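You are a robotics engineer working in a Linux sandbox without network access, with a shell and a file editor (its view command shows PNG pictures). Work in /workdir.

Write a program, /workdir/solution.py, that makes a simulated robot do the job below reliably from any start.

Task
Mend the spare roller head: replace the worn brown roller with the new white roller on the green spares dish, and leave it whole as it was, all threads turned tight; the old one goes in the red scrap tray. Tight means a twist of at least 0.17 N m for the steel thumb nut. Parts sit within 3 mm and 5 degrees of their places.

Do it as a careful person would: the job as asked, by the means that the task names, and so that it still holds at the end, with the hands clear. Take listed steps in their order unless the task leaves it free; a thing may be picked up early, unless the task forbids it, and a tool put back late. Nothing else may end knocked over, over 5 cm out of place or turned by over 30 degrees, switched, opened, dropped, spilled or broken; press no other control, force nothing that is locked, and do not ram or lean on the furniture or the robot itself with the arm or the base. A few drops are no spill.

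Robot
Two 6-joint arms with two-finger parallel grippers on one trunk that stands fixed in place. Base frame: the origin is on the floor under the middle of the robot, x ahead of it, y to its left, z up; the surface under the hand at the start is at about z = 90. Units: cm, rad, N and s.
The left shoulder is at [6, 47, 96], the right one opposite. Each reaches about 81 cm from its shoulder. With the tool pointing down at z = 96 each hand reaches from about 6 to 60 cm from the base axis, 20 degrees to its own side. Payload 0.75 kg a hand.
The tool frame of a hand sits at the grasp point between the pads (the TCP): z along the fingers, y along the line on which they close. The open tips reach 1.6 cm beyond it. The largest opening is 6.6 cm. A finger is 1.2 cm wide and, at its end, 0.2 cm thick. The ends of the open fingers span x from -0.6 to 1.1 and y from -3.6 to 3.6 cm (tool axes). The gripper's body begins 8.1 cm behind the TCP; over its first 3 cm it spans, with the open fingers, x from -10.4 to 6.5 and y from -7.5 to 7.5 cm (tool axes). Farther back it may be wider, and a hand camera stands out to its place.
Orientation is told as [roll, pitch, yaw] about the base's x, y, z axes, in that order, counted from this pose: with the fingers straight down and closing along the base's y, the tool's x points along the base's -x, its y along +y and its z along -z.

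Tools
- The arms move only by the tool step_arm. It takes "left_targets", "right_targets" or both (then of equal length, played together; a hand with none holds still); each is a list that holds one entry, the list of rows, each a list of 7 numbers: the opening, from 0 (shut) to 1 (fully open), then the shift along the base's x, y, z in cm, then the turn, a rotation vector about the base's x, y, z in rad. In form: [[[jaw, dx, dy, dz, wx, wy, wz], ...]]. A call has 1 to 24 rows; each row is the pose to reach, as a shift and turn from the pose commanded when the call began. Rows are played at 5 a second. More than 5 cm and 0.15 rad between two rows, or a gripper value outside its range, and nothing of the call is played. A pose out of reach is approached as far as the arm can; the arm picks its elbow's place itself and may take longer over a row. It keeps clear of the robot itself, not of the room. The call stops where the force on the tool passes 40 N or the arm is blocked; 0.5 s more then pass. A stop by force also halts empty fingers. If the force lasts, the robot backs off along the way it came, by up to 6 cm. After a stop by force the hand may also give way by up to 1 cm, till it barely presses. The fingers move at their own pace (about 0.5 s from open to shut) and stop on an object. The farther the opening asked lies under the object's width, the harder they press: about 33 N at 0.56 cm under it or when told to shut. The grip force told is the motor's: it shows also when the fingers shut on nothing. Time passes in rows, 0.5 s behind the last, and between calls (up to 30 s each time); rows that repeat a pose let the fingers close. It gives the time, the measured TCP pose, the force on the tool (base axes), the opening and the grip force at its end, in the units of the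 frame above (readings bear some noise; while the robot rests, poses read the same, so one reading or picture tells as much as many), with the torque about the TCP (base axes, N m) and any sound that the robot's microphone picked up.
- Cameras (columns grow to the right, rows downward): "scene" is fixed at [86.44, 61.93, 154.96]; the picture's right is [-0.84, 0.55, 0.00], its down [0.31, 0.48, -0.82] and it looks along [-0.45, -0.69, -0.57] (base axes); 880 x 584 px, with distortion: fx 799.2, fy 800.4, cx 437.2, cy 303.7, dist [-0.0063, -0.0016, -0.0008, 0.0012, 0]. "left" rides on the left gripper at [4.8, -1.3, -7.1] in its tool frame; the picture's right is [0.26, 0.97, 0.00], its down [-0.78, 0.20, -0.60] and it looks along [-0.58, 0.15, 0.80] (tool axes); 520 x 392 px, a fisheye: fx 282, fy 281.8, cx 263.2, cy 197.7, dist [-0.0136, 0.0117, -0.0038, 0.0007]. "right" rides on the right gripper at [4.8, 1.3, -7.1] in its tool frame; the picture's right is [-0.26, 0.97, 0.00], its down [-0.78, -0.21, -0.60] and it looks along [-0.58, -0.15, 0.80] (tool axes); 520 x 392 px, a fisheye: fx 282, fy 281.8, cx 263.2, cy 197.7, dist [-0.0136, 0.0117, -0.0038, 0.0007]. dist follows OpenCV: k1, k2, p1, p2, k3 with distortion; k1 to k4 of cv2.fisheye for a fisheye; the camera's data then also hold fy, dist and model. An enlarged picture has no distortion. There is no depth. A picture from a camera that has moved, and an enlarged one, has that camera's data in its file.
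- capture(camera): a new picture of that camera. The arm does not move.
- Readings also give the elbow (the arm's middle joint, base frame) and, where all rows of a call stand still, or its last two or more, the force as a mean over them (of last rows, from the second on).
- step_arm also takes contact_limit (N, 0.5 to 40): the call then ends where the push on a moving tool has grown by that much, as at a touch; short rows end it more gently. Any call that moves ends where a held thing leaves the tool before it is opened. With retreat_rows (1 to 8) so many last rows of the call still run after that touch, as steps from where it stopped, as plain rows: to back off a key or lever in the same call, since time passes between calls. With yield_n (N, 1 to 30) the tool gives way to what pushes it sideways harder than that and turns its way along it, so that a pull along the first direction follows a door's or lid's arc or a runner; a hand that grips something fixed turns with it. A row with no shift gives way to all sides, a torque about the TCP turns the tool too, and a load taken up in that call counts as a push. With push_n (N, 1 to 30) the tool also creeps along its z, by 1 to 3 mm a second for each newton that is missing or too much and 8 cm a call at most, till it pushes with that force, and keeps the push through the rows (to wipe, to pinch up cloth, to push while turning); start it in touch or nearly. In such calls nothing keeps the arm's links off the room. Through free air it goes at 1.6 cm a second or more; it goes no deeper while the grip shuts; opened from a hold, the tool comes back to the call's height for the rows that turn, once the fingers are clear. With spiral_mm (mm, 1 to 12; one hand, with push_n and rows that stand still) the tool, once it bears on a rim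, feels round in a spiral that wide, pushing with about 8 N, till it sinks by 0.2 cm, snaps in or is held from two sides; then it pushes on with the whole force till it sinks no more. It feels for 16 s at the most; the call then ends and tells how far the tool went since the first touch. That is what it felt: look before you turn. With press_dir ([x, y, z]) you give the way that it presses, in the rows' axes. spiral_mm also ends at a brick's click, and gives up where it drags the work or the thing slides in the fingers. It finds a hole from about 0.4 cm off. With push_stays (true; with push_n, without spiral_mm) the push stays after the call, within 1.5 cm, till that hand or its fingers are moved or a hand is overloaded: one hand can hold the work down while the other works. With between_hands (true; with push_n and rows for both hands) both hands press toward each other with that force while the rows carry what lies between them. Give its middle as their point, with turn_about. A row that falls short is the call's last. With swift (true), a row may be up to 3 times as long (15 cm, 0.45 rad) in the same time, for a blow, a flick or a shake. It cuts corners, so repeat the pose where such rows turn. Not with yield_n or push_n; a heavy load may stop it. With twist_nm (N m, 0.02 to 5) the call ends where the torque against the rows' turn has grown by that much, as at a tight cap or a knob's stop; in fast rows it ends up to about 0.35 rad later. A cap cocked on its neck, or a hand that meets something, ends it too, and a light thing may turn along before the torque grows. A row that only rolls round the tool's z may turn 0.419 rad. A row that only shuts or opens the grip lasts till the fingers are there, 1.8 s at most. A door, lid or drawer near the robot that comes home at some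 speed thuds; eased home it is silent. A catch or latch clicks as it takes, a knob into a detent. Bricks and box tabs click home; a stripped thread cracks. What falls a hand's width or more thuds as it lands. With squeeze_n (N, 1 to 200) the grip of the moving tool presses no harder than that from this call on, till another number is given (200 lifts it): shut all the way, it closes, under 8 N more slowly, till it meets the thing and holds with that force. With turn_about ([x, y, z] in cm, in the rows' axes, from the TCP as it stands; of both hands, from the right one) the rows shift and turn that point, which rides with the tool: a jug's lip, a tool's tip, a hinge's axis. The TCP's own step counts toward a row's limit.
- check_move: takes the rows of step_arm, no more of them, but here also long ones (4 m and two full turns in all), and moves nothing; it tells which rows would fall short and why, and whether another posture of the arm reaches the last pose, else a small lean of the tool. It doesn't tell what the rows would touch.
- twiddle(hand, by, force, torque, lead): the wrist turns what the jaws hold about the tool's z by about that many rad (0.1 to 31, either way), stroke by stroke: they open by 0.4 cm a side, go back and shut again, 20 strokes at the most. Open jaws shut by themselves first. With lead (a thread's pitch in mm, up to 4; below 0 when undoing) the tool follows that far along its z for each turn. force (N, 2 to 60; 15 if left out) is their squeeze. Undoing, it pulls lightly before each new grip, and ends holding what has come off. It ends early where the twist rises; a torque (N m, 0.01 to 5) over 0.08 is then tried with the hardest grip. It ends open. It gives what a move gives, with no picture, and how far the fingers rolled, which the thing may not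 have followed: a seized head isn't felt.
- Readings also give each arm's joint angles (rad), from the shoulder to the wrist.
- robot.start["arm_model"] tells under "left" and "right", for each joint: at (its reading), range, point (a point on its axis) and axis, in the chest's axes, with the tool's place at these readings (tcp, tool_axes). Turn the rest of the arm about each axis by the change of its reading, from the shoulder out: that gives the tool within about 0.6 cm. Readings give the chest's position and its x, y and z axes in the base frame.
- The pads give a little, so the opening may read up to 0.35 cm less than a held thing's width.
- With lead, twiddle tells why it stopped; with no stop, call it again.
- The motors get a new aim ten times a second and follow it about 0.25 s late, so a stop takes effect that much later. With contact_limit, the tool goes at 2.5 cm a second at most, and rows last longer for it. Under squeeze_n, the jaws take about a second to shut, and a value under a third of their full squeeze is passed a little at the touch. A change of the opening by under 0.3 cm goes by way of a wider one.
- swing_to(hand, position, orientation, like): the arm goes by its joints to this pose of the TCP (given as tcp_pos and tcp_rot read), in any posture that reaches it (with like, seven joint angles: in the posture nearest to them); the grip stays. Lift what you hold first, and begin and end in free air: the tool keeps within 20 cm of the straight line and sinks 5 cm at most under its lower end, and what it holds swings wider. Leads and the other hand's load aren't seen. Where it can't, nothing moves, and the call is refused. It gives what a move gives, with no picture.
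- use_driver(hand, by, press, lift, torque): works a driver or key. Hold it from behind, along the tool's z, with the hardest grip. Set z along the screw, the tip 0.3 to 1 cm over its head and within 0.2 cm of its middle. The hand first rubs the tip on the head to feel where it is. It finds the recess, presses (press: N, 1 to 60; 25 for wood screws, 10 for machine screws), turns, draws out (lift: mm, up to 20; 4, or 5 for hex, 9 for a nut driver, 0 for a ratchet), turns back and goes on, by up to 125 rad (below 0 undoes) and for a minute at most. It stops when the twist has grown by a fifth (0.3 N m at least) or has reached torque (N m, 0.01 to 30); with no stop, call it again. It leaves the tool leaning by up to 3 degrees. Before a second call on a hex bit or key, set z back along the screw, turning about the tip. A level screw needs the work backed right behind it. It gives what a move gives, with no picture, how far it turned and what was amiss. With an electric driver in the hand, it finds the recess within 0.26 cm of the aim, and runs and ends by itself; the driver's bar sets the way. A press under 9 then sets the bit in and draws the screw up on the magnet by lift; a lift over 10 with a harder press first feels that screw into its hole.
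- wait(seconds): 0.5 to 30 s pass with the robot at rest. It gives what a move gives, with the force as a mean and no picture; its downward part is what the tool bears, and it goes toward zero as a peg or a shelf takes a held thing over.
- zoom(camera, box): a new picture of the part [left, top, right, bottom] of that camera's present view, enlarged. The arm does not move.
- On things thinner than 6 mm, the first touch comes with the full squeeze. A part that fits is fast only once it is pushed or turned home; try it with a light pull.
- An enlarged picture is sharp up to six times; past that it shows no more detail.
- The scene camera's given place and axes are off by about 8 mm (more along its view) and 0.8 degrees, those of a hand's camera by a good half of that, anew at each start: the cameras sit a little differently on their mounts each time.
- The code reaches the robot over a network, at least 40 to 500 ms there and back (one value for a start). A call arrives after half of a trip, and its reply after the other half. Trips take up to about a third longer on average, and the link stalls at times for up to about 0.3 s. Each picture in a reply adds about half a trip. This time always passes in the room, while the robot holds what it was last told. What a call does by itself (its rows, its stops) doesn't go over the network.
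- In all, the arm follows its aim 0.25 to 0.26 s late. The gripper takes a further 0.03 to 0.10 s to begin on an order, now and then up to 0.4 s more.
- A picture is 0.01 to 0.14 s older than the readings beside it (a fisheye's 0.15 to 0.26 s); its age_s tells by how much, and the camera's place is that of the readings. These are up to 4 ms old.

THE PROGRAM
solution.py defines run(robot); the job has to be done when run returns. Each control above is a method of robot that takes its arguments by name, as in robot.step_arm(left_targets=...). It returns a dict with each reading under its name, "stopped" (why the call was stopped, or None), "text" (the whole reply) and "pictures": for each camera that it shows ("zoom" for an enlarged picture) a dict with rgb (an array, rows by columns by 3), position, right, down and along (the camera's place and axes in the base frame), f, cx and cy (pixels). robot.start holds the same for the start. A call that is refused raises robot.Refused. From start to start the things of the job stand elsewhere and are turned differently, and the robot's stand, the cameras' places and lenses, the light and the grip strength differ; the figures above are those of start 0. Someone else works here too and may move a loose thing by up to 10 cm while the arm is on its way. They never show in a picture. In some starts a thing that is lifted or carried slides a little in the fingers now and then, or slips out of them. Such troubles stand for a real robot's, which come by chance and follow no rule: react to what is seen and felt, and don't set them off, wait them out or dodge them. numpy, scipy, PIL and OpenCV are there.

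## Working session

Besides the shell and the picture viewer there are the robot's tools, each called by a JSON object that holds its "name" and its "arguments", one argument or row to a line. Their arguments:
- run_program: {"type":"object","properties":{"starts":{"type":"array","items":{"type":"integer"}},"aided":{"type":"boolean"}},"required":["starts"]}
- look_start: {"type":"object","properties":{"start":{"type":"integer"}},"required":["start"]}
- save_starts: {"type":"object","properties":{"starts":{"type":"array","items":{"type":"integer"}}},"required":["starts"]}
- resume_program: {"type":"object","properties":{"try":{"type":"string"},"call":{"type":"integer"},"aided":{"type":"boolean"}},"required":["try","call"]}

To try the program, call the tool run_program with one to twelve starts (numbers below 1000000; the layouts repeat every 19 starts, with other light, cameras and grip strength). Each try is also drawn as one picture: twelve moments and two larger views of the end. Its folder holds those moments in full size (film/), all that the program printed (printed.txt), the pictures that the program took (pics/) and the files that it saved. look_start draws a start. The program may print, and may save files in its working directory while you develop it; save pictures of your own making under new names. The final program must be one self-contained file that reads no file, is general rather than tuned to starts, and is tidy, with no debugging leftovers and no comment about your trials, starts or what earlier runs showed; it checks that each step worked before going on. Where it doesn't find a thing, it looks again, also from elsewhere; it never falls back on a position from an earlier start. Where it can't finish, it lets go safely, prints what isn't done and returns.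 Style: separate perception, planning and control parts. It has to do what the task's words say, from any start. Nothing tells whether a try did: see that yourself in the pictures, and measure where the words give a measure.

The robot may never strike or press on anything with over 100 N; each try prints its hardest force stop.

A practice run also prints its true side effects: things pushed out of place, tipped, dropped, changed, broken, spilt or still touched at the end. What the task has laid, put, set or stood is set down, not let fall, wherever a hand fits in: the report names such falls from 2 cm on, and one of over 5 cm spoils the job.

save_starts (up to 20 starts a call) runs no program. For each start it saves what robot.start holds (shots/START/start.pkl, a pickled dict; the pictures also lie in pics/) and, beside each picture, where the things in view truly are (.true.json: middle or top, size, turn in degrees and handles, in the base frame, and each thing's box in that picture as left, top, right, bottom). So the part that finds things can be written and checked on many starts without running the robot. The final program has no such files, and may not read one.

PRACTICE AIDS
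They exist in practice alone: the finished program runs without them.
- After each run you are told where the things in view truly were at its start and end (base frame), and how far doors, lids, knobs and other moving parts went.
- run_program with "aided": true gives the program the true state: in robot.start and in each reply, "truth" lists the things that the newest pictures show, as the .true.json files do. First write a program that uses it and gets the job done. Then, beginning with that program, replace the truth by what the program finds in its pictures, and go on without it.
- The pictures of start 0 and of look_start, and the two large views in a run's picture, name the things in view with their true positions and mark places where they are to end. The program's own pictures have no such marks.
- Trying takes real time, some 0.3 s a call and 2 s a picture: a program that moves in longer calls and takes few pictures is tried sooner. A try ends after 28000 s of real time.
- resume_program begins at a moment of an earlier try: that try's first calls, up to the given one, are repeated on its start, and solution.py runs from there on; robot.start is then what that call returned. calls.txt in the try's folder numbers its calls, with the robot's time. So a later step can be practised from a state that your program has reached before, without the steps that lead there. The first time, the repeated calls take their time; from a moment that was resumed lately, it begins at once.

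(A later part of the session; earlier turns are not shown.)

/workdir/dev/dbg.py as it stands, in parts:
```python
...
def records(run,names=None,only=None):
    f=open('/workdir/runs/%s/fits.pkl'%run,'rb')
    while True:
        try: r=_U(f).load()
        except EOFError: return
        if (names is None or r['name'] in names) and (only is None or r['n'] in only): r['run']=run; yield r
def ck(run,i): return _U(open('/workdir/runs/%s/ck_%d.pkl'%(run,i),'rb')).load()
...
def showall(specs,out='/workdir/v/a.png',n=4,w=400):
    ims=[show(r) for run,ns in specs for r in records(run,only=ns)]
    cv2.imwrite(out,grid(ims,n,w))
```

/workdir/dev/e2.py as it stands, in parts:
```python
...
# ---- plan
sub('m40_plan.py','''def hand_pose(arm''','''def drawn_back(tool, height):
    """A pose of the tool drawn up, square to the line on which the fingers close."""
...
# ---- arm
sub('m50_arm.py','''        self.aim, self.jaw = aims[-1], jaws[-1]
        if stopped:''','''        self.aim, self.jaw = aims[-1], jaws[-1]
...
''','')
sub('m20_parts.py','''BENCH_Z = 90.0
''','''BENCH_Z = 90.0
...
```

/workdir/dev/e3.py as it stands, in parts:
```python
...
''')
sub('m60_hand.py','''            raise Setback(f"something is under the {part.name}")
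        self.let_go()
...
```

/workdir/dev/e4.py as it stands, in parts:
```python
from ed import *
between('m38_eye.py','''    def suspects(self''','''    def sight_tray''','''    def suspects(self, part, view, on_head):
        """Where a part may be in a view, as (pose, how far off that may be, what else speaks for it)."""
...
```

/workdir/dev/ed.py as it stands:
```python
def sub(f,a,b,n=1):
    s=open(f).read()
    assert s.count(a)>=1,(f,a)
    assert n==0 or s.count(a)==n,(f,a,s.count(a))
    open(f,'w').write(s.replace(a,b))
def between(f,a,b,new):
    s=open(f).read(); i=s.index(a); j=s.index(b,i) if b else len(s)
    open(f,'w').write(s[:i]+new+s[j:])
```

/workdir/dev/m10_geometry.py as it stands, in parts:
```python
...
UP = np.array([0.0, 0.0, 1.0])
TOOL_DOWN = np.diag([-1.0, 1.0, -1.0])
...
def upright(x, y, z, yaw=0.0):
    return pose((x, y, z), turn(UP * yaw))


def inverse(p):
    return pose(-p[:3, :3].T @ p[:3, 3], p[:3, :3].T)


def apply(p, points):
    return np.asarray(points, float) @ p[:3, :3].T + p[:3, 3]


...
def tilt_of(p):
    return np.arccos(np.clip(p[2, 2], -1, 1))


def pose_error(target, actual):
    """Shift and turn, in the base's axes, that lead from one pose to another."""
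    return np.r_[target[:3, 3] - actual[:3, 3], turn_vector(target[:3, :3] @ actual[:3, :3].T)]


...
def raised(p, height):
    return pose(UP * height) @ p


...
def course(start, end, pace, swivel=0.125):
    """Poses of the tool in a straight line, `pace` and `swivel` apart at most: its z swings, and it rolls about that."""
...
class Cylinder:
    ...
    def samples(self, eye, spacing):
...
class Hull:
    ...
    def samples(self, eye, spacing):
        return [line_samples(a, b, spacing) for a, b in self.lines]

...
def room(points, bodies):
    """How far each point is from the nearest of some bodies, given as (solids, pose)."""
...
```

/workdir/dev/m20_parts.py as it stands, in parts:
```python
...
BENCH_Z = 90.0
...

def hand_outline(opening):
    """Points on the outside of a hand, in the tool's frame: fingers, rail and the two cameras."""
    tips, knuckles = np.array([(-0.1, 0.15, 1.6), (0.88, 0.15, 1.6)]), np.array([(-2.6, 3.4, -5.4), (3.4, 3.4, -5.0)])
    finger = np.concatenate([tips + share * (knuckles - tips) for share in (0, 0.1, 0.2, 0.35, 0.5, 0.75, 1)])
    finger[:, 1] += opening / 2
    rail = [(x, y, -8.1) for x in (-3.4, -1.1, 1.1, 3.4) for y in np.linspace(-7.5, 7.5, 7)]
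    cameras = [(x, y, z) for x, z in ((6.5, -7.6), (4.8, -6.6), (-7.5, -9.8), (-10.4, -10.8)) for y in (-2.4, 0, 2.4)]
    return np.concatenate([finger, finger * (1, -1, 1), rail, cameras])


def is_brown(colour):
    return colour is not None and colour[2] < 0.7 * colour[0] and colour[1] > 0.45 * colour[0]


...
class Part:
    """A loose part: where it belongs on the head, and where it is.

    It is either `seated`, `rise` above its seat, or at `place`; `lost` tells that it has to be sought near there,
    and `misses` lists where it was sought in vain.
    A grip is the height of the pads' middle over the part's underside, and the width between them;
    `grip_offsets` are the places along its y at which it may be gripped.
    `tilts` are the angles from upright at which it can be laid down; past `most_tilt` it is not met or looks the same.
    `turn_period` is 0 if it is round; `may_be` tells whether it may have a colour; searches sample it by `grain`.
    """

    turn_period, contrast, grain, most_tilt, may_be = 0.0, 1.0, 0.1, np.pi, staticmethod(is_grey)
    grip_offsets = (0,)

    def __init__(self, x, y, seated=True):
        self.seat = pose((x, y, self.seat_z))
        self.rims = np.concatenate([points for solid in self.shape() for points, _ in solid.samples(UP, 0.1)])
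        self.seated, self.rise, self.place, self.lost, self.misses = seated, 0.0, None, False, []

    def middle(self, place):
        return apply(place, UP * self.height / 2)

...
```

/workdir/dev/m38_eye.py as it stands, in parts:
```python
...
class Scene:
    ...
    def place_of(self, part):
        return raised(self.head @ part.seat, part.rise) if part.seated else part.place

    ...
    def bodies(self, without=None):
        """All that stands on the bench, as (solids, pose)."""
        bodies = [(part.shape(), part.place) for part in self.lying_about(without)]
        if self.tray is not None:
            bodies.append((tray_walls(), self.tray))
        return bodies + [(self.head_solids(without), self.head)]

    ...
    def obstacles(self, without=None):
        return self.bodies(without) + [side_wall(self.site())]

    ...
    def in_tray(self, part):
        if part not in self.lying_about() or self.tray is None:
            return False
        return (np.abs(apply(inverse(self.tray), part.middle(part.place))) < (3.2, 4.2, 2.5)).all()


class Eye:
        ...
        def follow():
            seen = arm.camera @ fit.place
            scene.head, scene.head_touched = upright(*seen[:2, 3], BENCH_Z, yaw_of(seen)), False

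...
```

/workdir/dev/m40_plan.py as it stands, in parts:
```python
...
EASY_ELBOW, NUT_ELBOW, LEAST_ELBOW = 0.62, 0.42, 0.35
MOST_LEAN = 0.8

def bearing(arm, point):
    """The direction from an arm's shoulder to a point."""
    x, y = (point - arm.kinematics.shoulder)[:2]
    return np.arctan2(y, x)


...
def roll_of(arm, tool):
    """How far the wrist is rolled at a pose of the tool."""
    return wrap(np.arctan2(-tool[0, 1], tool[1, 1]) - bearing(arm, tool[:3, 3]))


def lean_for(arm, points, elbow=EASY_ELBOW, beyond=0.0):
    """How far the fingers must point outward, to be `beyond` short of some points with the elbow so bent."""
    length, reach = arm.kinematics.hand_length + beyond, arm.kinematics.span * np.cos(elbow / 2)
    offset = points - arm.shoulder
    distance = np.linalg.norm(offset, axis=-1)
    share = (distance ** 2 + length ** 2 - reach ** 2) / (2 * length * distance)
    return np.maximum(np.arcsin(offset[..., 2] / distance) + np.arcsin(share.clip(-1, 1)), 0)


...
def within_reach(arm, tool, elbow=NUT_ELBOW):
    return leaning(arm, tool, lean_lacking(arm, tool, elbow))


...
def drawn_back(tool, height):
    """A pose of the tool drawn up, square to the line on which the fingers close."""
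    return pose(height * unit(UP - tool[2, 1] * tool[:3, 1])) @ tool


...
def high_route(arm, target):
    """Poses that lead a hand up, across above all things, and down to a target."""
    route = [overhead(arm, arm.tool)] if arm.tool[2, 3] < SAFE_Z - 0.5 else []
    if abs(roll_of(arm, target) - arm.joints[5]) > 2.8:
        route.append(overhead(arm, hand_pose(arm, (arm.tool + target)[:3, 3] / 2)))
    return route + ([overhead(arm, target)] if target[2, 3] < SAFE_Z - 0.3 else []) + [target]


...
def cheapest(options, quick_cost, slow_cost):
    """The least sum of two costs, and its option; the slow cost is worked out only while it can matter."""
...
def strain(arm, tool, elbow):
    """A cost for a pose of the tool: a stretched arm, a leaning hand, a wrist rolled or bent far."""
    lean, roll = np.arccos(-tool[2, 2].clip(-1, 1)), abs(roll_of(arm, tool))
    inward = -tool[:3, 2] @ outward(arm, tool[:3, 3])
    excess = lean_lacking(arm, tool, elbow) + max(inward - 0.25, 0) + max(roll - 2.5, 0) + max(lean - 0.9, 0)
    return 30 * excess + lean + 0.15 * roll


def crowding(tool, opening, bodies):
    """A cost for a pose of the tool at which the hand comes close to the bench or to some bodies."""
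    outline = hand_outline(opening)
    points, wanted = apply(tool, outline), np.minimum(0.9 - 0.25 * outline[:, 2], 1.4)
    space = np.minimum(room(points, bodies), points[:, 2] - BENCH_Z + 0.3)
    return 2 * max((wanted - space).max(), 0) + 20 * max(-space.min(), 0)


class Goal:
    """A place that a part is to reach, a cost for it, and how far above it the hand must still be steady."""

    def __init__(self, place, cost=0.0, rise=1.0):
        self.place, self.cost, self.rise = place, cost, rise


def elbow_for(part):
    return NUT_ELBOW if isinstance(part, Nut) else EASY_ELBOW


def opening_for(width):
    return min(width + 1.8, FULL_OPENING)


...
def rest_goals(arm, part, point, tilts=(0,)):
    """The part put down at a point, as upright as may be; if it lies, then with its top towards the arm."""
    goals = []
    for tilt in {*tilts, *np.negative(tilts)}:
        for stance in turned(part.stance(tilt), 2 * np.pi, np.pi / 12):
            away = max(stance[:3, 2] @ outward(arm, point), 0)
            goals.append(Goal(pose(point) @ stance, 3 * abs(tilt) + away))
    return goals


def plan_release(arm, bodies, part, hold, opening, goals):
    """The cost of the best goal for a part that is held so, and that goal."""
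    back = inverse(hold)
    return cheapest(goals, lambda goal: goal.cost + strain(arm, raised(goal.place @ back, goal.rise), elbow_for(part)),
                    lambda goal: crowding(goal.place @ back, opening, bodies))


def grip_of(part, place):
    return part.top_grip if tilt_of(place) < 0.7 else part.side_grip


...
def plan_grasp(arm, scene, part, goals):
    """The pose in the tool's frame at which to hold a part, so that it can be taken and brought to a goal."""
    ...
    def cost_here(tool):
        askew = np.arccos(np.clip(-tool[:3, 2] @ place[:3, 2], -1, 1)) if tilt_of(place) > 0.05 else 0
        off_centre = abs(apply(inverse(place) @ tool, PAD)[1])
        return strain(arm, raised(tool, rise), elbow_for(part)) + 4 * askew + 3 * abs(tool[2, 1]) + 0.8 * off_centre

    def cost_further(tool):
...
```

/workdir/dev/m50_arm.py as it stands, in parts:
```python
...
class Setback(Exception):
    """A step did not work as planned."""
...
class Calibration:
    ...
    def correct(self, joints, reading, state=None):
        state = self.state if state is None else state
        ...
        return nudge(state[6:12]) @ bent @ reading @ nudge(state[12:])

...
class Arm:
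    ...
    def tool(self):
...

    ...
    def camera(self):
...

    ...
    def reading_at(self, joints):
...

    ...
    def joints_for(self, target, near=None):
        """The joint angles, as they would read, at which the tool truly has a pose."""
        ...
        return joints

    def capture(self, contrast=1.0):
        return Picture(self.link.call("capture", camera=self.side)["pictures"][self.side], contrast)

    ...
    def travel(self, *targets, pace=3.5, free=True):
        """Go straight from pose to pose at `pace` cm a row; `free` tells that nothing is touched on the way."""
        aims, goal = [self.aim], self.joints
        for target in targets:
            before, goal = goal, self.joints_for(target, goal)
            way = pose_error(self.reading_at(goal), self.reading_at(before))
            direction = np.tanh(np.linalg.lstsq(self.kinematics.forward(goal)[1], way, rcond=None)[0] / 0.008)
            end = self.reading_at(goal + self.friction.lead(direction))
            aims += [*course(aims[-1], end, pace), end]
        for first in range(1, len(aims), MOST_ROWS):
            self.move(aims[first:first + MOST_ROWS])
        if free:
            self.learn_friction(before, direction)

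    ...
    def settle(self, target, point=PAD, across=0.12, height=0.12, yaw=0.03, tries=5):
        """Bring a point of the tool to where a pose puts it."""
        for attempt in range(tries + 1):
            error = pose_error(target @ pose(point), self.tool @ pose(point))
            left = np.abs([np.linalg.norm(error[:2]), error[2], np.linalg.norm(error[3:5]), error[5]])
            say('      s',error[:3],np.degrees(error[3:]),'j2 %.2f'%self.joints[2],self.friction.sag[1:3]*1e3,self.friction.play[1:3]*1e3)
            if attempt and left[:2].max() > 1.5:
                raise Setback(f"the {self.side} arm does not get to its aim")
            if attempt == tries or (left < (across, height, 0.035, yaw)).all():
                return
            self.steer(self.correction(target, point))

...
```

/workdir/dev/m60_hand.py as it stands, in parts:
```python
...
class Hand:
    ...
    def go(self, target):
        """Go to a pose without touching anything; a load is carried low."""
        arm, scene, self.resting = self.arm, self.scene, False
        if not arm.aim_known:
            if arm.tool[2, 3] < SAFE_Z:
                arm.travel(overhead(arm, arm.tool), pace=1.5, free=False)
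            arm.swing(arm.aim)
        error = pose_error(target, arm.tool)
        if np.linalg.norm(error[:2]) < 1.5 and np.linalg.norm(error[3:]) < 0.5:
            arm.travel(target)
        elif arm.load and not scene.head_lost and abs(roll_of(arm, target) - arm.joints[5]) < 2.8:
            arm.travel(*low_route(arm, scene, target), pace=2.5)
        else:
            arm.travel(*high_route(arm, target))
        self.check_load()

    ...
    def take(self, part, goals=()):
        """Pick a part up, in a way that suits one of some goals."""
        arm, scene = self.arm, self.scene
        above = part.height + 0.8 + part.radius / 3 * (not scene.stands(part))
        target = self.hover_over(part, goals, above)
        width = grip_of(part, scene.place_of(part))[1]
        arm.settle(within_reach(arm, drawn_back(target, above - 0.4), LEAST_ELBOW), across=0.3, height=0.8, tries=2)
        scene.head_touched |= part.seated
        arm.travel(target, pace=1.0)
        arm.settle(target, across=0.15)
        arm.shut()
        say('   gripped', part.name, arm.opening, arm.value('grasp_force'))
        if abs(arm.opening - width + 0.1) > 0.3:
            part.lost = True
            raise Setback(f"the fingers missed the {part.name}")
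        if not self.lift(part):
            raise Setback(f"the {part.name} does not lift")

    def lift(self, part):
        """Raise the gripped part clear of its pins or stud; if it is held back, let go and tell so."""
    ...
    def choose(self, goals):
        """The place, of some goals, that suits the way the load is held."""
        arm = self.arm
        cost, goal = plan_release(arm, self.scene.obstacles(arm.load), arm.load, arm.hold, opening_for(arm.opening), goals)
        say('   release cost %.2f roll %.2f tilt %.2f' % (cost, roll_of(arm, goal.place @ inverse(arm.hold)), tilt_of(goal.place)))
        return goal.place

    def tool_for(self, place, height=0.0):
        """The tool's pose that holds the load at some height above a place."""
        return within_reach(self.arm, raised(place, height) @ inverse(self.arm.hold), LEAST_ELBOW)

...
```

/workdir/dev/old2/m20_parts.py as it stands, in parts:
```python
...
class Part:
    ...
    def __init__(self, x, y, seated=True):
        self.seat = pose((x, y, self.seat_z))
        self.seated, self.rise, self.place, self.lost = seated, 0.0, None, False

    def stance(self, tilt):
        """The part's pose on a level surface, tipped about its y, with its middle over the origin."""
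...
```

View /workdir/v/a.png

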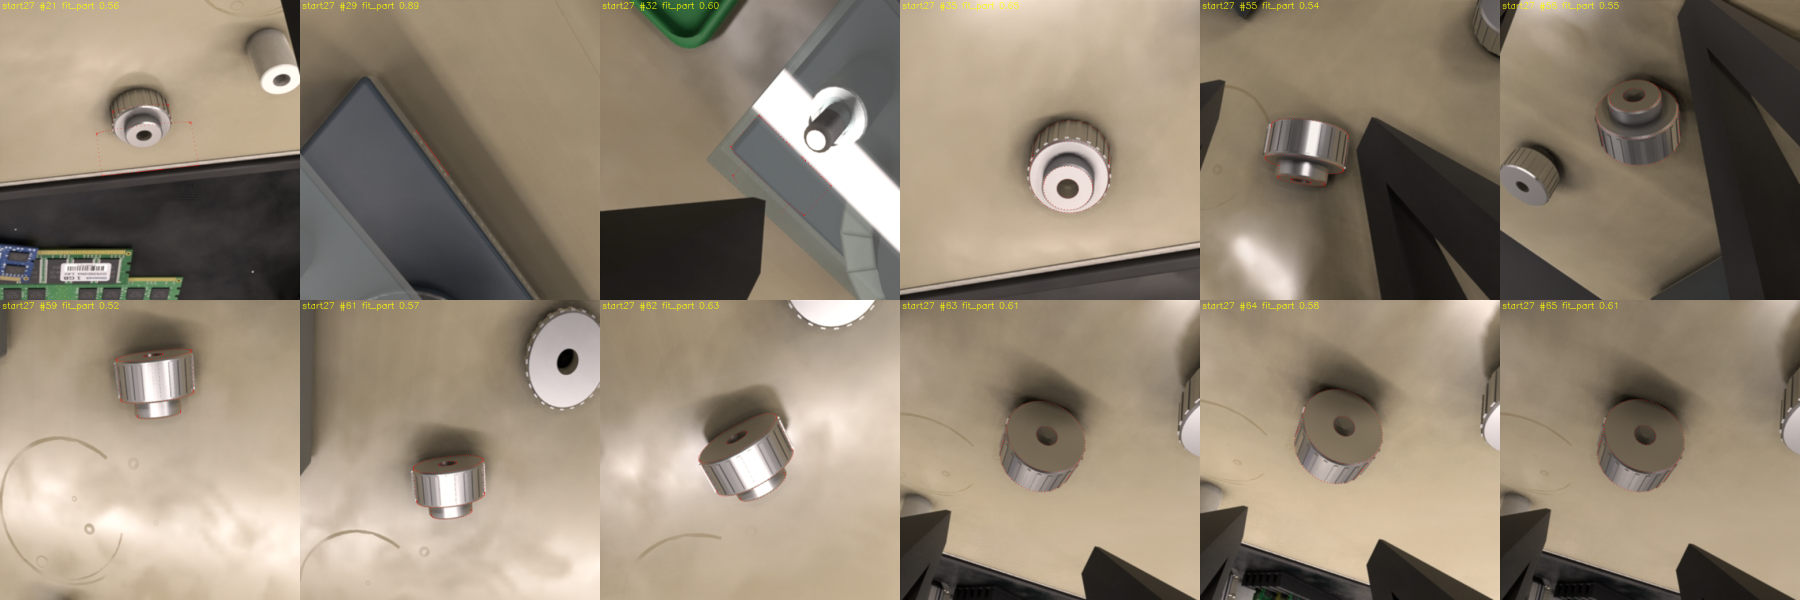

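```bash
cd /workdir/dev; cat > t13.py <<'E'
exec(open('dbg.py').read())
import time
def say(*a): print(*a)
job=ck('031_start27',2); scene=job.scene; arm=job.arms[0]; nut=scene.nuts[1]
R={r['n']:r for r in records('031_start27',only=[43,44,45,55,56,62,63])}
def setpose(tool):
    j=arm.joints
    for k in range(1,11):
        j=arm.joints_for(course(arm.tool,tool,100,100)[-1],j)
    rd=arm.reading_at(j); L=arm.link.readings; full=np.array(L['left_joint angles']); full[arm.kinematics.moving]=j
    L['left_joint angles']=full; L['left_tcp_pos']=rd[:3,3]; L['left_tcp_rot']=Rotation.from_matrix(rd[:3,:3]@TOOL_DOWN).as_euler('xyz'); arm.aim=rd
def seen(n): r=R[n]; return r['args'][0].camera@r['res'].place
def toolat(n): return R[n]['args'][0].camera@arm.mount
nut.seated=False
if __name__=='__main__':
    for n in (55,56,62,63): print(n,[ (t['centre'],t['yaw'],t['tilt']) for t in R[n]['truth'][1] if 'nut' in t['name']],toolat(n)[:3,3],toolat(n)[:3,2],roll_of(arm,toolat(n)))
    print('--- B'); setpose(toolat(55)); print(arm.joints,pose_error(arm.tool,toolat(55)))
    nut.place=seen(55); hold=plan_grasp(arm,scene,nut,()); target=within_reach(arm,drawn_back(nut.place@inverse(hold),2.8)); print(target)
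    j=arm.joints
    for t in high_route(arm,target):
        j=arm.joints_for(t,j); print(t[:3,3],t[:3,2],j,pose_error(arm.calibration.correct(j,arm.reading_at(j)),t))
    print('--- C'); nut.place=seen(63); hold=plan_grasp(arm,scene,nut,()); tool=nut.place@inverse(hold); print(tool)
    o=hand_outline(4.25); sp=room(apply(tool,o),scene.obstacles(nut)); print([(o[k].round(1).tolist(),sp[k].round(1)) for k in np.argsort(sp)[:5]])
    print('--- A'); nut.place=seen(43); hold=plan_grasp(arm,scene,nut,()); back=inverse(hold); out=[]
    for g in rest_goals(arm,nut,np.array([50.8,24,90]),nut.tilts):
        t=g.place@back; out.append((round(tilt_of(g.place),2),g.cost,strain(arm,raised(t,1),NUT_ELBOW),crowding(t,4.2,scene.obstacles(nut)),roll_of(arm,t),np.arccos(-t[2,2]),t[2,1]))
    for o in sorted(out,key=lambda o:sum(o[1:4])+5*(o[0]>2))[:8]: print(np.array(o))
E
python3 t13.py; grep -n "def course" -A22 m10_geometry.py
```

```text
55 [([42.9, 25.1, 90.8], -37.0, 0), ([49.9, 22.8, 91.3], -59.0, 90)] [51.176 24.368 94.616] [-0.423 -0.679 -0.6  ] 0.9748663411903458
56 [([42.9, 25.1, 90.8], -37.0, 0), ([49.9, 22.8, 91.3], -59.0, 90)] [54.362 24.818 92.425] [-0.062  0.413 -0.909] -2.6849123967037163
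62 [([42.9, 25.1, 90.8], -37.0, 0), ([47.1, 22.0, 91.2], -76.0, 90)] [ 45.637  23.442 103.556] [-0.002  0.005 -1.   ] 0.008148245220094275
63 [([42.9, 25.1, 90.8], -37.0, 0), ([47.1, 22.0, 91.2], -76.0, 90)] [46.913 22.123 95.985] [ 0.639  0.118 -0.76 ] 0.7465027696573863
--- B
[0.177 0.772 1.025 0.834 1.767 0.415] [-0.  0. -0.  0. -0. -0.]
   grasp thumb nut left cost 6.01 roll -2.13 lean 0.19 crowd 0.00 strain 0.51
[[ 0.857  0.488  0.163 49.986]
 [ 0.479 -0.873  0.091 22.605]
 [ 0.187  0.    -0.982 95.175]
 [ 0.     0.     0.     1.   ]]
[ 51.176  24.368 103.2  ] [-0.423 -0.679 -0.6  ] [0.177 0.733 0.81  0.881 1.93  0.617] [-0.  0. -0. -0. -0. -0.]
[ 49.986  22.605 103.2  ] [ 0.163  0.091 -0.982] [ 0.558  1.222  0.035 -0.386  2.199 -2.603] [  4.146   1.852 -11.467   0.326   0.33   -0.317]
[49.986 22.605 95.175] [ 0.163  0.091 -0.982] [ 0.551  1.222  0.035 -0.437  2.199 -2.729] [ 4.621  2.866 -3.138  0.369  0.347 -0.407]
--- C
   grasp thumb nut left cost 6.94 roll 0.76 lean 0.71 crowd 2.58 strain 0.83
[[-0.739 -0.216  0.638 47.084]
 [-0.164  0.976  0.141 22.23 ]
 [-0.654 -0.    -0.757 92.294]
 [ 0.     0.     0.     1.   ]]
[([2.8, -4.7, -3.3], np.float64(0.1)), ([1.8, 3.4, -0.7], np.float64(0.2)), ([3.4, -7.5, -8.1], np.float64(0.3)), ([1.1, -7.5, -8.1], np.float64(0.3)), ([1.1, -5.0, -8.1], np.float64(0.3))]
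--- A
   grasp thumb nut left cost 10.89 roll 0.12 lean 0.79 crowd 0.63 strain 0.81
[ 3.14   9.425  0.801  0.635  0.103  0.785 -0.   ]
[ 3.14   9.425  0.801  0.635  0.103  0.785 -0.   ]
[ 3.14   9.425  0.81   0.635 -0.162  0.785 -0.   ]
[ 3.14   9.425  0.81   0.635 -0.162  0.785 -0.   ]
[ 3.14   9.425  0.929  0.635 -0.955  0.785 -0.   ]
[ 3.14   9.425  0.929  0.635 -0.955  0.785 -0.   ]
[ 3.14   9.425  0.968  0.635 -1.219  0.785 -0.   ]
[ 3.14   9.425  0.968  0.635 -1.219  0.785 -0.   ]
93:def course(start, end, pace, swivel=0.125):
94-    """Poses of the tool in a straight line, `pace` and `swivel` apart at most: its z swings, and it rolls about that."""
95-    axis = np.cross(start[:3, 2], end[:3, 2])
96-    swing = unit(axis) * np.arctan2(np.linalg.norm(axis), start[:3, 2] @ end[:3, 2])
97-    shift, roll = (end - start)[:3, 3], yaw_of((turn(swing) @ start[:3, :3]).T @ end[:3, :3])
98-    count = int(max(np.linalg.norm(shift) / pace, np.linalg.norm([*swing, roll]) / swivel)) + 1
99-    return [pose(start[:3, 3] + share * shift, turn(share * swing) @ start[:3, :3] @ turn(share * roll * UP))
100-            for share in np.arange(1, count + 1) / count]
101-
102-
103-def turned(p, period, step):
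104-    """A pose turned about the vertical, step by step through a period."""
105-    return [upright(0, 0, 0, yaw) @ p for yaw in np.arange(0, max(period - 0.01, 0.01), step)]
106-
107-
108-# ======================================================================================
109-# Shapes: solids that yield their edges, block sight lines and tell how far off they are
110-# ======================================================================================
111-
112-
113-def line_samples(a, b, spacing):
114-    a, b = np.asarray(a, float), np.asarray(b, float)
115-    count = max(2, int(np.linalg.norm(b - a) / spacing))
```

```bash
cd /workdir/dev; cat > t14.py <<'E'
__name__='x'
exec(open('t13.py').read())
nut.place=seen(43); hold=plan_grasp(arm,scene,nut,()); print(hold); 
for name,h in (('plan',hold),('seen',inverse(arm.mount)@R[45]['res'].place)):
  back=inverse(h); out=[]; print(name,h[:3,3],h[:3,2])
  for g in rest_goals(arm,nut,np.array([50.8,24,90]),nut.tilts):
    t=g.place@back
    if tilt_of(g.place)<2: out.append((round(tilt_of(g.place),2),g.cost,strain(arm,raised(t,1),NUT_ELBOW),crowding(t,4.2,scene.obstacles(nut)),roll_of(arm,t),np.arccos(-t[2,2]),t[2,1],t[2,0]))
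  for o in sorted(out,key=lambda o:sum(o[1:4]))[:4]: print(np.array(o))
E
python3 t14.py; cat ../runs/031_*/log.txt | grep "   grasp" | awk '{n=$2; for(i=1;i<=NF;i++) if($i=="crowd") c=$(i+1); a[n]=a[n]" "c} END{for(k in a) print k,a[k]}' | while read k r; do echo $k $(echo $r | tr ' ' '\n' | sort -n | uniq -c | awk '{printf "%s(%s) ",$2,$1}'); done
```

```text
   grasp thumb nut left cost 10.89 roll 0.12 lean 0.79 crowd 0.63 strain 0.81
[[-0.569 -0.419  0.707 -0.4  ]
 [ 0.593 -0.805  0.    -0.   ]
 [ 0.569  0.419  0.707  0.45 ]
 [ 0.     0.     0.     1.   ]]
plan [-0.4  -0.    0.45] [0.707 0.    0.707]
[ 1.57   4.712  3.06   8.512  0.98   0.965 -0.593  0.569]
[ 1.57   4.712  3.099  8.512  1.242  0.965 -0.593  0.569]
[ 1.57   4.712  3.139  8.512  1.504  0.965 -0.593  0.569]
[ 1.57   4.712  3.181  8.512  0.72   0.965 -0.593  0.569]
seen [-0.385  0.004  0.76 ] [0.71  0.003 0.705]
[ 1.57   4.712  2.82   4.225  0.979  0.957 -0.582  0.575]
[ 1.57   4.712  2.859  4.225  1.241  0.957 -0.582  0.575]
[ 1.57   4.712  2.899  4.225  1.504  0.957 -0.582  0.575]
[ 1.57   4.712  3.083  4.225  0.719  0.957 -0.582  0.575]
rotor 0.00(12) 0.03(2) 0.26(1) 0.35(1) 0.36(2) 0.40(5)
new 0.00(13)
thumb 0.00(26) 0.51(1) 0.63(1) 0.77(1) 0.87(1) 0.89(1) 2.44(1) 2.48(2) 2.50(1) 2.54(1) 2.58(1)
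worn 0.00(20) 0.49(1) 0.54(1)
cover 0.00(13) 0.15(1) 0.25(1) 0.27(1) 0.36(2) 0.40(1) 0.41(1) 0.42(2) 0.55(1) 0.59(1)
```

```bash
cd /workdir/runs; c(){ grep -v "^      s \|      fit " $1/log.txt | sed 's/roller([^)]*)[-0-9/]* //g; s/plate([^)]*)[-0-9/]* //g; s/nut([^)]*)[-0-9/]* //g; s/cover([^)]*)[-0-9/]* //g' | cut -c1-190; }; c 031_start21 | sed -n '/STEP 11/,$p'; c 031_start21 | grep -o "truth#[0-9]*\|tray([^)]*)" | tr -d '\n' | sed 's/truth/ /g'; echo; echo; c 031_start25 | grep -B5 -A8 "SETBACK"
```

```text
STEP 11 check that the worn roller is in the scrap tray | call 425 t 796 real 1587
   tray fit 0.58 384 [41.348 -9.098 89.534] #89
   tray fit 0.45 384 [40.958 -7.852 89.615] #89
   tray fit 0.58 384 [41.35  -9.103 89.534] #89
   part worn roller sup 0.68 167 tilt 0.67 [40.235 -9.12  93.412] [-1.274 -1.051  1.917 -0.448 -0.5   -0.108] [142. 104.  65.] #91
   grasp worn roller right cost 1.04 roll 1.50 lean 0.67 crowd 0.00 strain 0.90
   part worn roller sup 0.78 170 tilt 0.04 [42.131 -8.471 91.822] [ 1.45   1.16  -1.828  0.524  0.418 -0.083] [102.  77.  48.] #92
   truth#431 brown(42.3,-9.1,91.5)/-159/0 tray(42.6,-8.2,91.2)/-70/0 head(33.1,15.0,94.2)/-90/0
SETBACK the worn roller has toppled | call 431 t 808 real 1607
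   tray fit 0.49 234 [44.884 -6.9   89.28 ] #92
   tray fit 0.24 284 [44.38  -7.48  90.384] #92
   tray fit 0.45 239 [44.114 -7.025 90.02 ] #92
   part worn roller sup 0.71 175 tilt 0.01 [43.424 -7.534 91.753] [ 1.266  0.899 -0.07  -0.01  -0.009 -0.   ] [63. 45. 28.] #94
   truth#434 brown(43.7,-8.1,91.5)/-166/0 tray(44.2,-7.2,91.2)/-77/0 head(33.1,15.0,94.2)/-90/0
STEP end | call 434 t 815 real 1620
 #41tray(42.6,-8.2,91.2) #86 #138tray(42.6,-8.2,91.2) #157 #172 #224tray(42.6,-8.2,91.2) #249tray(42.6,-8.2,91.2) #273tray(42.6,-8.2,91.2) #296tray(42.6,-8.2,91.2) #298 #364tray(42.6,-8.2,91.2) #425tray(42.6,-8.2,91.2) #431tray(42.6,-8.2,91.2) #434tray(44.2,-7.2,91.2)

   on stud 0.60
   grip [-0.029  0.03  -0.144] 2.38 [-0.09 -0.16 -0.07] 98.8/-17
   stroke -2.62 [ 0.057 -0.052 -0.215] 2.39 [-1.5  2.1 -4. ] [-0.09 -0.04  0.09] None 98.8/-165
   #65 fit_head
   truth#308 brown(48.6,-9.3,91.5)/164/0 head(43.0,10.0,94.2)/-90/0 tray(49.3,-10.1,91.2)/-101/0
SETBACK the roller head is not where it was | call 308 t 672 real 1208
   find_head 257 #65
   head sup 0.47 1163 [-0.003  0.009 -0.079] [ 0.128 -0.215  0.249] True #67
   head sup 0.40 789 [-0.139 -0.025 -0.011] [-0.105  0.103 -0.176] False #68
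   seat thumb nut sup 0.62 195 [-0.054  0.017  0.53   0.001 -0.001 -0.   ] [254. 254. 254.] #69
   grip [-0.039  0.002  0.047] 2.45 [0.02 0.24 0.  ] 98.8/-165
   stroke -5.58 [-0.07   0.024  0.081] 2.37 [-4.3  5.   0. ] [0.03 0.05 0.04] None 98.7/-135
   grip [-0.05  -0.001  0.153] 2.38 [-0.08  0.12 -0.04] 98.7/-135
   stroke -5.59 [-0.125  0.057  0.018] 2.37 [-0.8  0.   0.3] [0.1  0.12 0.08] None 98.6/-105
```

```bash
cd /workdir/dev; cat > t15.py <<'E'
exec(open('dbg.py').read())
def say(*a): print(*a)
job=ck('031_start21',11); scene=job.scene; arm=job.arms[1]
R={r['n']:r for r in records('031_start21',only=[90,91,92,93,94])}
for n,r in R.items(): print(n,r['name'],r['call'],(r['args'][0].camera@arm.mount)[:3,3],(r['args'][0].camera@arm.mount)[:3,2],roll_of(arm,r['args'][0].camera@arm.mount), apply(r['args'][0].camera@arm.mount,hand_outline(3.4))[:,2].min())
print(scene.worn.place,scene.tray[:3,3],arm.calibration.lessons)
showall([('031_start21',[90,91,92,93,94])],n=5,w=360)
E
python3 t15.py; sed -n '425,440p' ../runs/031_start21/calls.txt | cut -c1-100; sed -n '/STEP 11/,$p' ../runs/031_start21/log.txt | grep "fit \|  s " | cut -c1-100
```

```text
90 find_tray 427 [ 35.923  -0.438 110.348] [ 0.246 -0.366 -0.898] -0.8164450820348654 108.01111470171853
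91 fit_part 428 [ 35.923  -0.438 110.348] [ 0.246 -0.366 -0.898] -0.8164450820348654 108.01111470171853
92 fit_part 431 [39.55  -8.487 97.418] [ 0.434 -0.442 -0.785] 1.4985952989700557 96.09044149657237
93 find_tray 433 [42.573 -9.165 94.586] [-0.146 -0.235 -0.961] -0.36798362758887126 92.73798596915675
94 fit_part 434 [42.573 -9.165 94.586] [-0.146 -0.235 -0.961] -0.36798362758887126 92.73798596915675
[[ 0.247  0.969  0.    41.992]
 [-0.969  0.247  0.    -8.553]
 [ 0.     0.     1.    90.634]
 [ 0.     0.     0.     1.   ]] [41.886 -8.473 90.   ] 2
425 796.3 s step_arm
426 799.2 s step_arm
427 799.3 s capture
428 800.0 s zoom
429 802.8 s swing_to
430 808.3 s step_arm
431 808.4 s zoom
432 814.6 s step_arm
433 814.7 s capture
434 815.3 s zoom
435 818.3 s step_arm
436 820.2 s swing_to
   tray fit 0.58 384 [41.348 -9.098 89.534] #89
   tray fit 0.45 384 [40.958 -7.852 89.615] #89
   tray fit 0.58 384 [41.35  -9.103 89.534] #89
      fit same 0.16 176
      fit resting 0.36 178 tilt 1.57
      fit leaning 0.68 167 tilt 0.67 z 92.06
      fit same 0.19 136
      fit resting 0.36 169 tilt 0.02
      fit leaning 0.78 170 tilt 0.04 z 90.69
   tray fit 0.49 234 [44.884 -6.9   89.28 ] #92
   tray fit 0.24 284 [44.38  -7.48  90.384] #92
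   tray fit 0.45 239 [44.114 -7.025 90.02 ] #92
      fit same 0.71 175
      fit leaning 0.71 175 tilt 0.02 z 90.64
```

View /workdir/v/a.png

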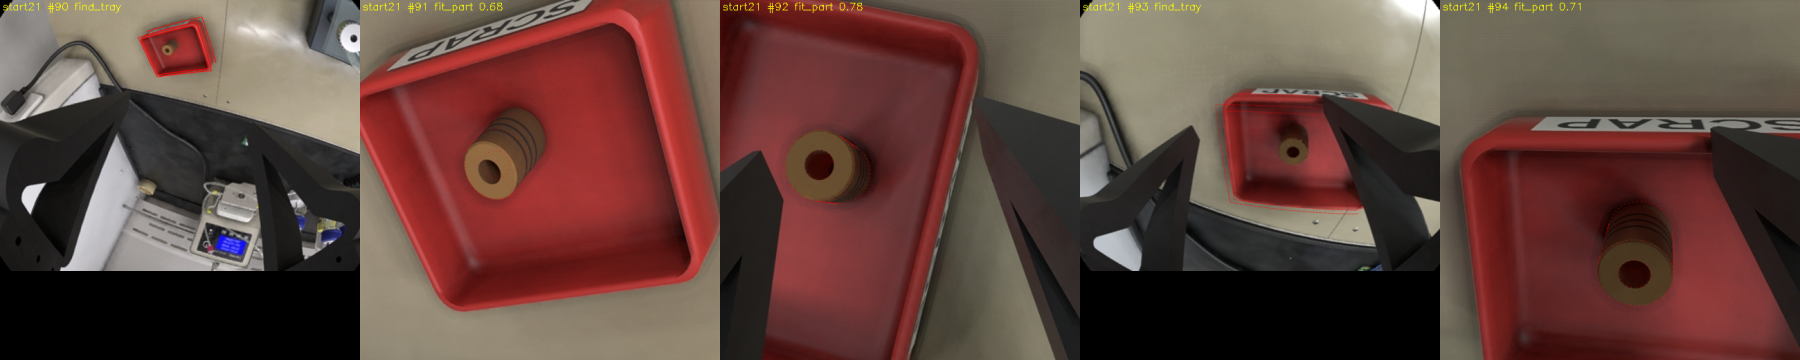

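```bash
cd /workdir/dev; cat > e1.py <<'E'
exec(open('ed.py').read())
# stepwise IK with a guard
sub('m50_arm.py','''        aims, goal = [self.aim], self.joints
        for target in targets:
            before, goal = goal, self.joints_for(target, goal)
''','''        aims, goal = [self.aim], self.joints
        for start, target in zip((self.tool, *targets), targets):
            before, goal = goal, self.follow(start, target, goal)
''')
sub('m50_arm.py','''    def capture(self''','''    def follow(self, start, target, joints):
        """The joint angles at the end of a straight way, from those at its start."""
        for step in course(start, target, 10, 0.5):
            joints = self.joints_for(step, joints)
        error = pose_error(target, self.calibration.correct(joints, self.reading_at(joints)))
        if np.linalg.norm(error[:3]) > 2 or np.linalg.norm(error[3:]) > 0.2:
            raise Setback(f"the {self.side} arm cannot reach its aim")
        return joints

    def capture(self''')
sub('m50_arm.py','''            if attempt and left[:2].max() > 1.5:''','''            if left[:2].max() > (1.5 if attempt else 3.0):''')
sub('m40_plan.py','''def lean_for(''','''def twist_to(arm, tool):
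    """How far the hand must turn about the vertical to get to a pose, the way round that the wrist allows."""
    return sum(sign * (roll_of(arm, end) + bearing(arm, end[:3, 3])) for sign, end in ((1, tool), (-1, arm.tool)))


def lean_for(''')
sub('m40_plan.py','''    if abs(roll_of(arm, target) - arm.joints[5]) > 2.8:
''','''    if abs(twist_to(arm, target)) > MOST_TWIST:
''')
sub('m40_plan.py','MOST_LEAN = 0.8','MOST_LEAN, MOST_TWIST = 0.8, 2.6')
sub('m60_hand.py','abs(roll_of(arm, target) - arm.joints[5]) < 2.8','abs(twist_to(arm, target)) < MOST_TWIST')
# crowding
between('m40_plan.py','def crowding','class Goal','''def crowding(tool, opening, bodies):
    """A cost for a pose of the tool at which the hand comes close to the bench or to some bodies."""
    outline = hand_outline(opening)
    points, behind = apply(tool, outline), -outline[:, 2]
    wanted, needed = np.minimum(0.9 + 0.25 * behind, 1.6), (0.15 + 0.2 * behind).clip(0, 1.2)
    space = np.minimum(room(points, bodies), points[:, 2] - BENCH_Z + 0.3)
    return 2 * max((wanted - space).max(), 0) + 20 * max((needed - space).max(), 0)


''')
between('m40_plan.py','class Goal','def elbow_for','''class Goal:
    """A place that a part is to reach, a cost for it, and how far above it the hand must still be steady."""

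    def __init__(self, place, cost=0.0, rise=1.0, spins=False):
        self.place, self.cost, self.rise, self.spins = place, cost, rise, spins

    def place_for(self, hold):
        """The place; if the part may spin about its axis there, then so that the fingers close along its y."""
        return self.place @ upright(0, 0, 0, np.arctan2(*hold[1, :2])) if self.spins else self.place


''')
sub('m40_plan.py','3 * abs(tilt) + away))','3 * abs(tilt) + away, spins=True))')
between('m40_plan.py','def plan_release','def grip_of','''def plan_release(arm, bodies, part, hold, opening, goals):
    """The cost of the best goal for a part that is held so, and the part's place at that goal."""
    options = [(goal, goal.place_for(hold) @ inverse(hold)) for goal in goals]
    cost, (goal, _) = cheapest(options, lambda goal, tool: goal.cost + strain(arm, raised(tool, goal.rise), elbow_for(part)),
                               lambda _, tool: crowding(tool, opening, bodies))
    return cost, goal.place_for(hold)


'''.replace('''    options = [(goal, goal.place_for(hold) @ inverse(hold)) for goal in goals]
    cost, (goal, _) = cheapest(options, lambda goal, tool: goal.cost + strain(arm, raised(tool, goal.rise), elbow_for(part)),
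                               lambda _, tool: crowding(tool, opening, bodies))
''','''    back, elbow = inverse(hold), elbow_for(part)
    cost, goal = cheapest(goals, lambda goal: goal.cost + strain(arm, raised(goal.place_for(hold) @ back, goal.rise), elbow),
                          lambda goal: crowding(goal.place_for(hold) @ back, opening, bodies))
'''))
between('m60_hand.py','        cost, goal = plan_release','    def tool_for','''        cost, place = plan_release(arm, self.scene.obstacles(arm.load), arm.load, arm.hold, opening_for(arm.opening), goals)
        say('   release cost %.2f roll %.2f tilt %.2f' % (cost, roll_of(arm, place @ inverse(arm.hold)), tilt_of(place)))
        return place

''')
# failed grips
sub('m40_plan.py','''        return strain(arm, raised(tool, rise), elbow_for(part)) + 4 * askew + 3 * abs(tool[2, 1]) + 0.8 * off_centre
''','''        failures = sum(np.abs(tool - tried)[:3, :3].max() < 0.25 for tried in part.failed_grips)
        return (strain(arm, raised(tool, rise), elbow_for(part)) + 4 * askew + 3 * abs(tool[2, 1]) + 0.8 * off_centre
                + failures ** 2 / 4)
''')
sub('m60_hand.py','''        width = grip_of(part, scene.place_of(part))[1]
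''','''        width = grip_of(part, scene.place_of(part))[1]
        part.failed_grips.append(target)
''')
sub('m60_hand.py','''            raise Setback(f"the {part.name} does not lift")
''','''            raise Setback(f"the {part.name} does not lift")
        part.failed_grips.clear()
''')
sub('m20_parts.py','''self.lost, self.misses = seated, 0.0, None, False, []
''','''self.lost = seated, 0.0, None, False
        self.misses, self.failed_grips = [], []
''')
sub('m20_parts.py','''    and `misses` lists where it was sought in vain.
''','''    `misses` lists where it was sought in vain, and `failed_grips` the tool's poses that did not get it.
''')
sub('m38_eye.py','''part.middle(part.place))) < (3.2, 4.2, 2.5)).all()''','''part.middle(part.place))[:2]) < (3.2, 4.2)).all()''')
between('m20_parts.py','def hand_outline','def is_brown','''def hand_outline(opening):
    """Points on the outside of a hand, in the tool's frame: fingers, rail and the two cameras."""
    tips, knuckles = np.array([(-0.1, 0.15, 1.6), (0.88, 0.15, 1.6)]), np.array([(-2.6, 3.4, -5.4), (3.4, 3.4, -5.0)])
    finger = np.concatenate([tips + share * (knuckles - tips) for share in (0, 0.1, 0.2, 0.35, 0.5, 0.65, 0.8, 1)])
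    finger = np.concatenate([finger, [(x, 0.7, z) for x, z in ((-1.9, -3.4), (2.2, -3.0), (-2.6, -5.4), (3.4, -5.0))]])
    finger[:, 1] += opening / 2
    rail = [(x, y, z) for x, z in ((-3.4, -11), (-3.4, -8.1), (0, -8.1), (3.4, -8.1), (3.4, -11)) for y in np.linspace(-7.5, 7.5, 9)]
    cameras = [(x, y, z) for x, z in ((6.5, -7.6), (4.8, -6.6), (-5.5, -10), (-7.5, -9.8), (-10.4, -10.8), (-10.4, -13.5))
               for y in (-2.4, 0, 2.4)]
    return np.concatenate([finger, finger * (1, -1, 1), rail, cameras])


''')
E
python3 e1.py; cat >> dbg.py <<'E'
Part.__setstate__=lambda s,d:(s.__dict__.update(failed_grips=[]),s.__dict__.update(d),s.__dict__.update(rims=np.concatenate([p for so in s.shape() for p,_ in so.samples(UP,0.1)])))[0]
E
python3 t14.py | head -3; python3 t13.py 2>&1 | sed -n '5,30p'
```

```text
   grasp thumb nut left cost 10.90 roll 1.41 lean 0.78 crowd 0.48 strain 0.99
[[-0.552  0.442 -0.707  1.1  ]
 [-0.624 -0.781  0.     0.   ]
--- B
[0.177 0.772 1.025 0.834 1.767 0.415] [-0.  0. -0.  0. -0. -0.]
   grasp thumb nut left cost 6.01 roll -2.13 lean 0.19 crowd 0.00 strain 0.51
[[ 0.857  0.488  0.163 49.986]
 [ 0.479 -0.873  0.091 22.605]
 [ 0.187  0.    -0.982 95.175]
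 [ 0.     0.     0.     1.   ]]
[ 51.176  24.368 103.2  ] [-0.423 -0.679 -0.6  ] [0.177 0.733 0.81  0.881 1.93  0.617] [-0.  0. -0. -0. -0. -0.]
[ 50.581  23.487 103.2  ] [ 0.  0. -1.] [ 0.495  0.578  0.815 -0.021  1.801  0.006] [-0.    -0.001  0.    -0.     0.    -0.   ]
[ 49.986  22.605 103.2  ] [ 0.163  0.091 -0.982] [ 0.584  0.48   0.993 -0.195  1.634 -2.062] [-0.001 -0.001  0.    -0.     0.    -0.   ]
[49.986 22.605 95.175] [ 0.163  0.091 -0.982] [ 0.584  0.489  1.248 -0.2    1.375 -2.016] [ 0.  0.  0.  0. -0. -0.]
--- C
   grasp thumb nut left cost 8.50 roll 0.74 lean 0.27 crowd 0.66 strain 0.38
[[-0.979 -0.203 -0.016 47.953]
 [-0.191  0.944 -0.267 22.73 ]
 [ 0.069 -0.259 -0.963 92.289]
 [ 0.     0.     0.     1.   ]]
[([1.8, 3.4, -0.7], np.float64(0.7)), ([1.4, 2.9, 0.3], np.float64(1.2)), ([3.4, -5.5, -5.0], np.float64(1.4)), ([2.1, 3.9, -1.7], np.float64(1.5)), ([1.1, 2.6, 0.9], np.float64(1.6))]
--- A
   grasp thumb nut left cost 10.90 roll 1.41 lean 0.78 crowd 0.48 strain 0.99
[3.14  9.425 0.994 0.522 1.389 0.785 0.   ]
[ 3.14   9.425  0.994  0.522  1.389  0.785 -0.   ]
[3.14  9.425 1.033 0.522 1.651 0.785 0.   ]
[ 3.14   9.425  1.033  0.522  1.651  0.785 -0.   ]
[3.14  9.425 1.072 0.522 1.914 0.785 0.   ]
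[ 3.14   9.425  1.072  0.522  1.914  0.785 -0.   ]
```

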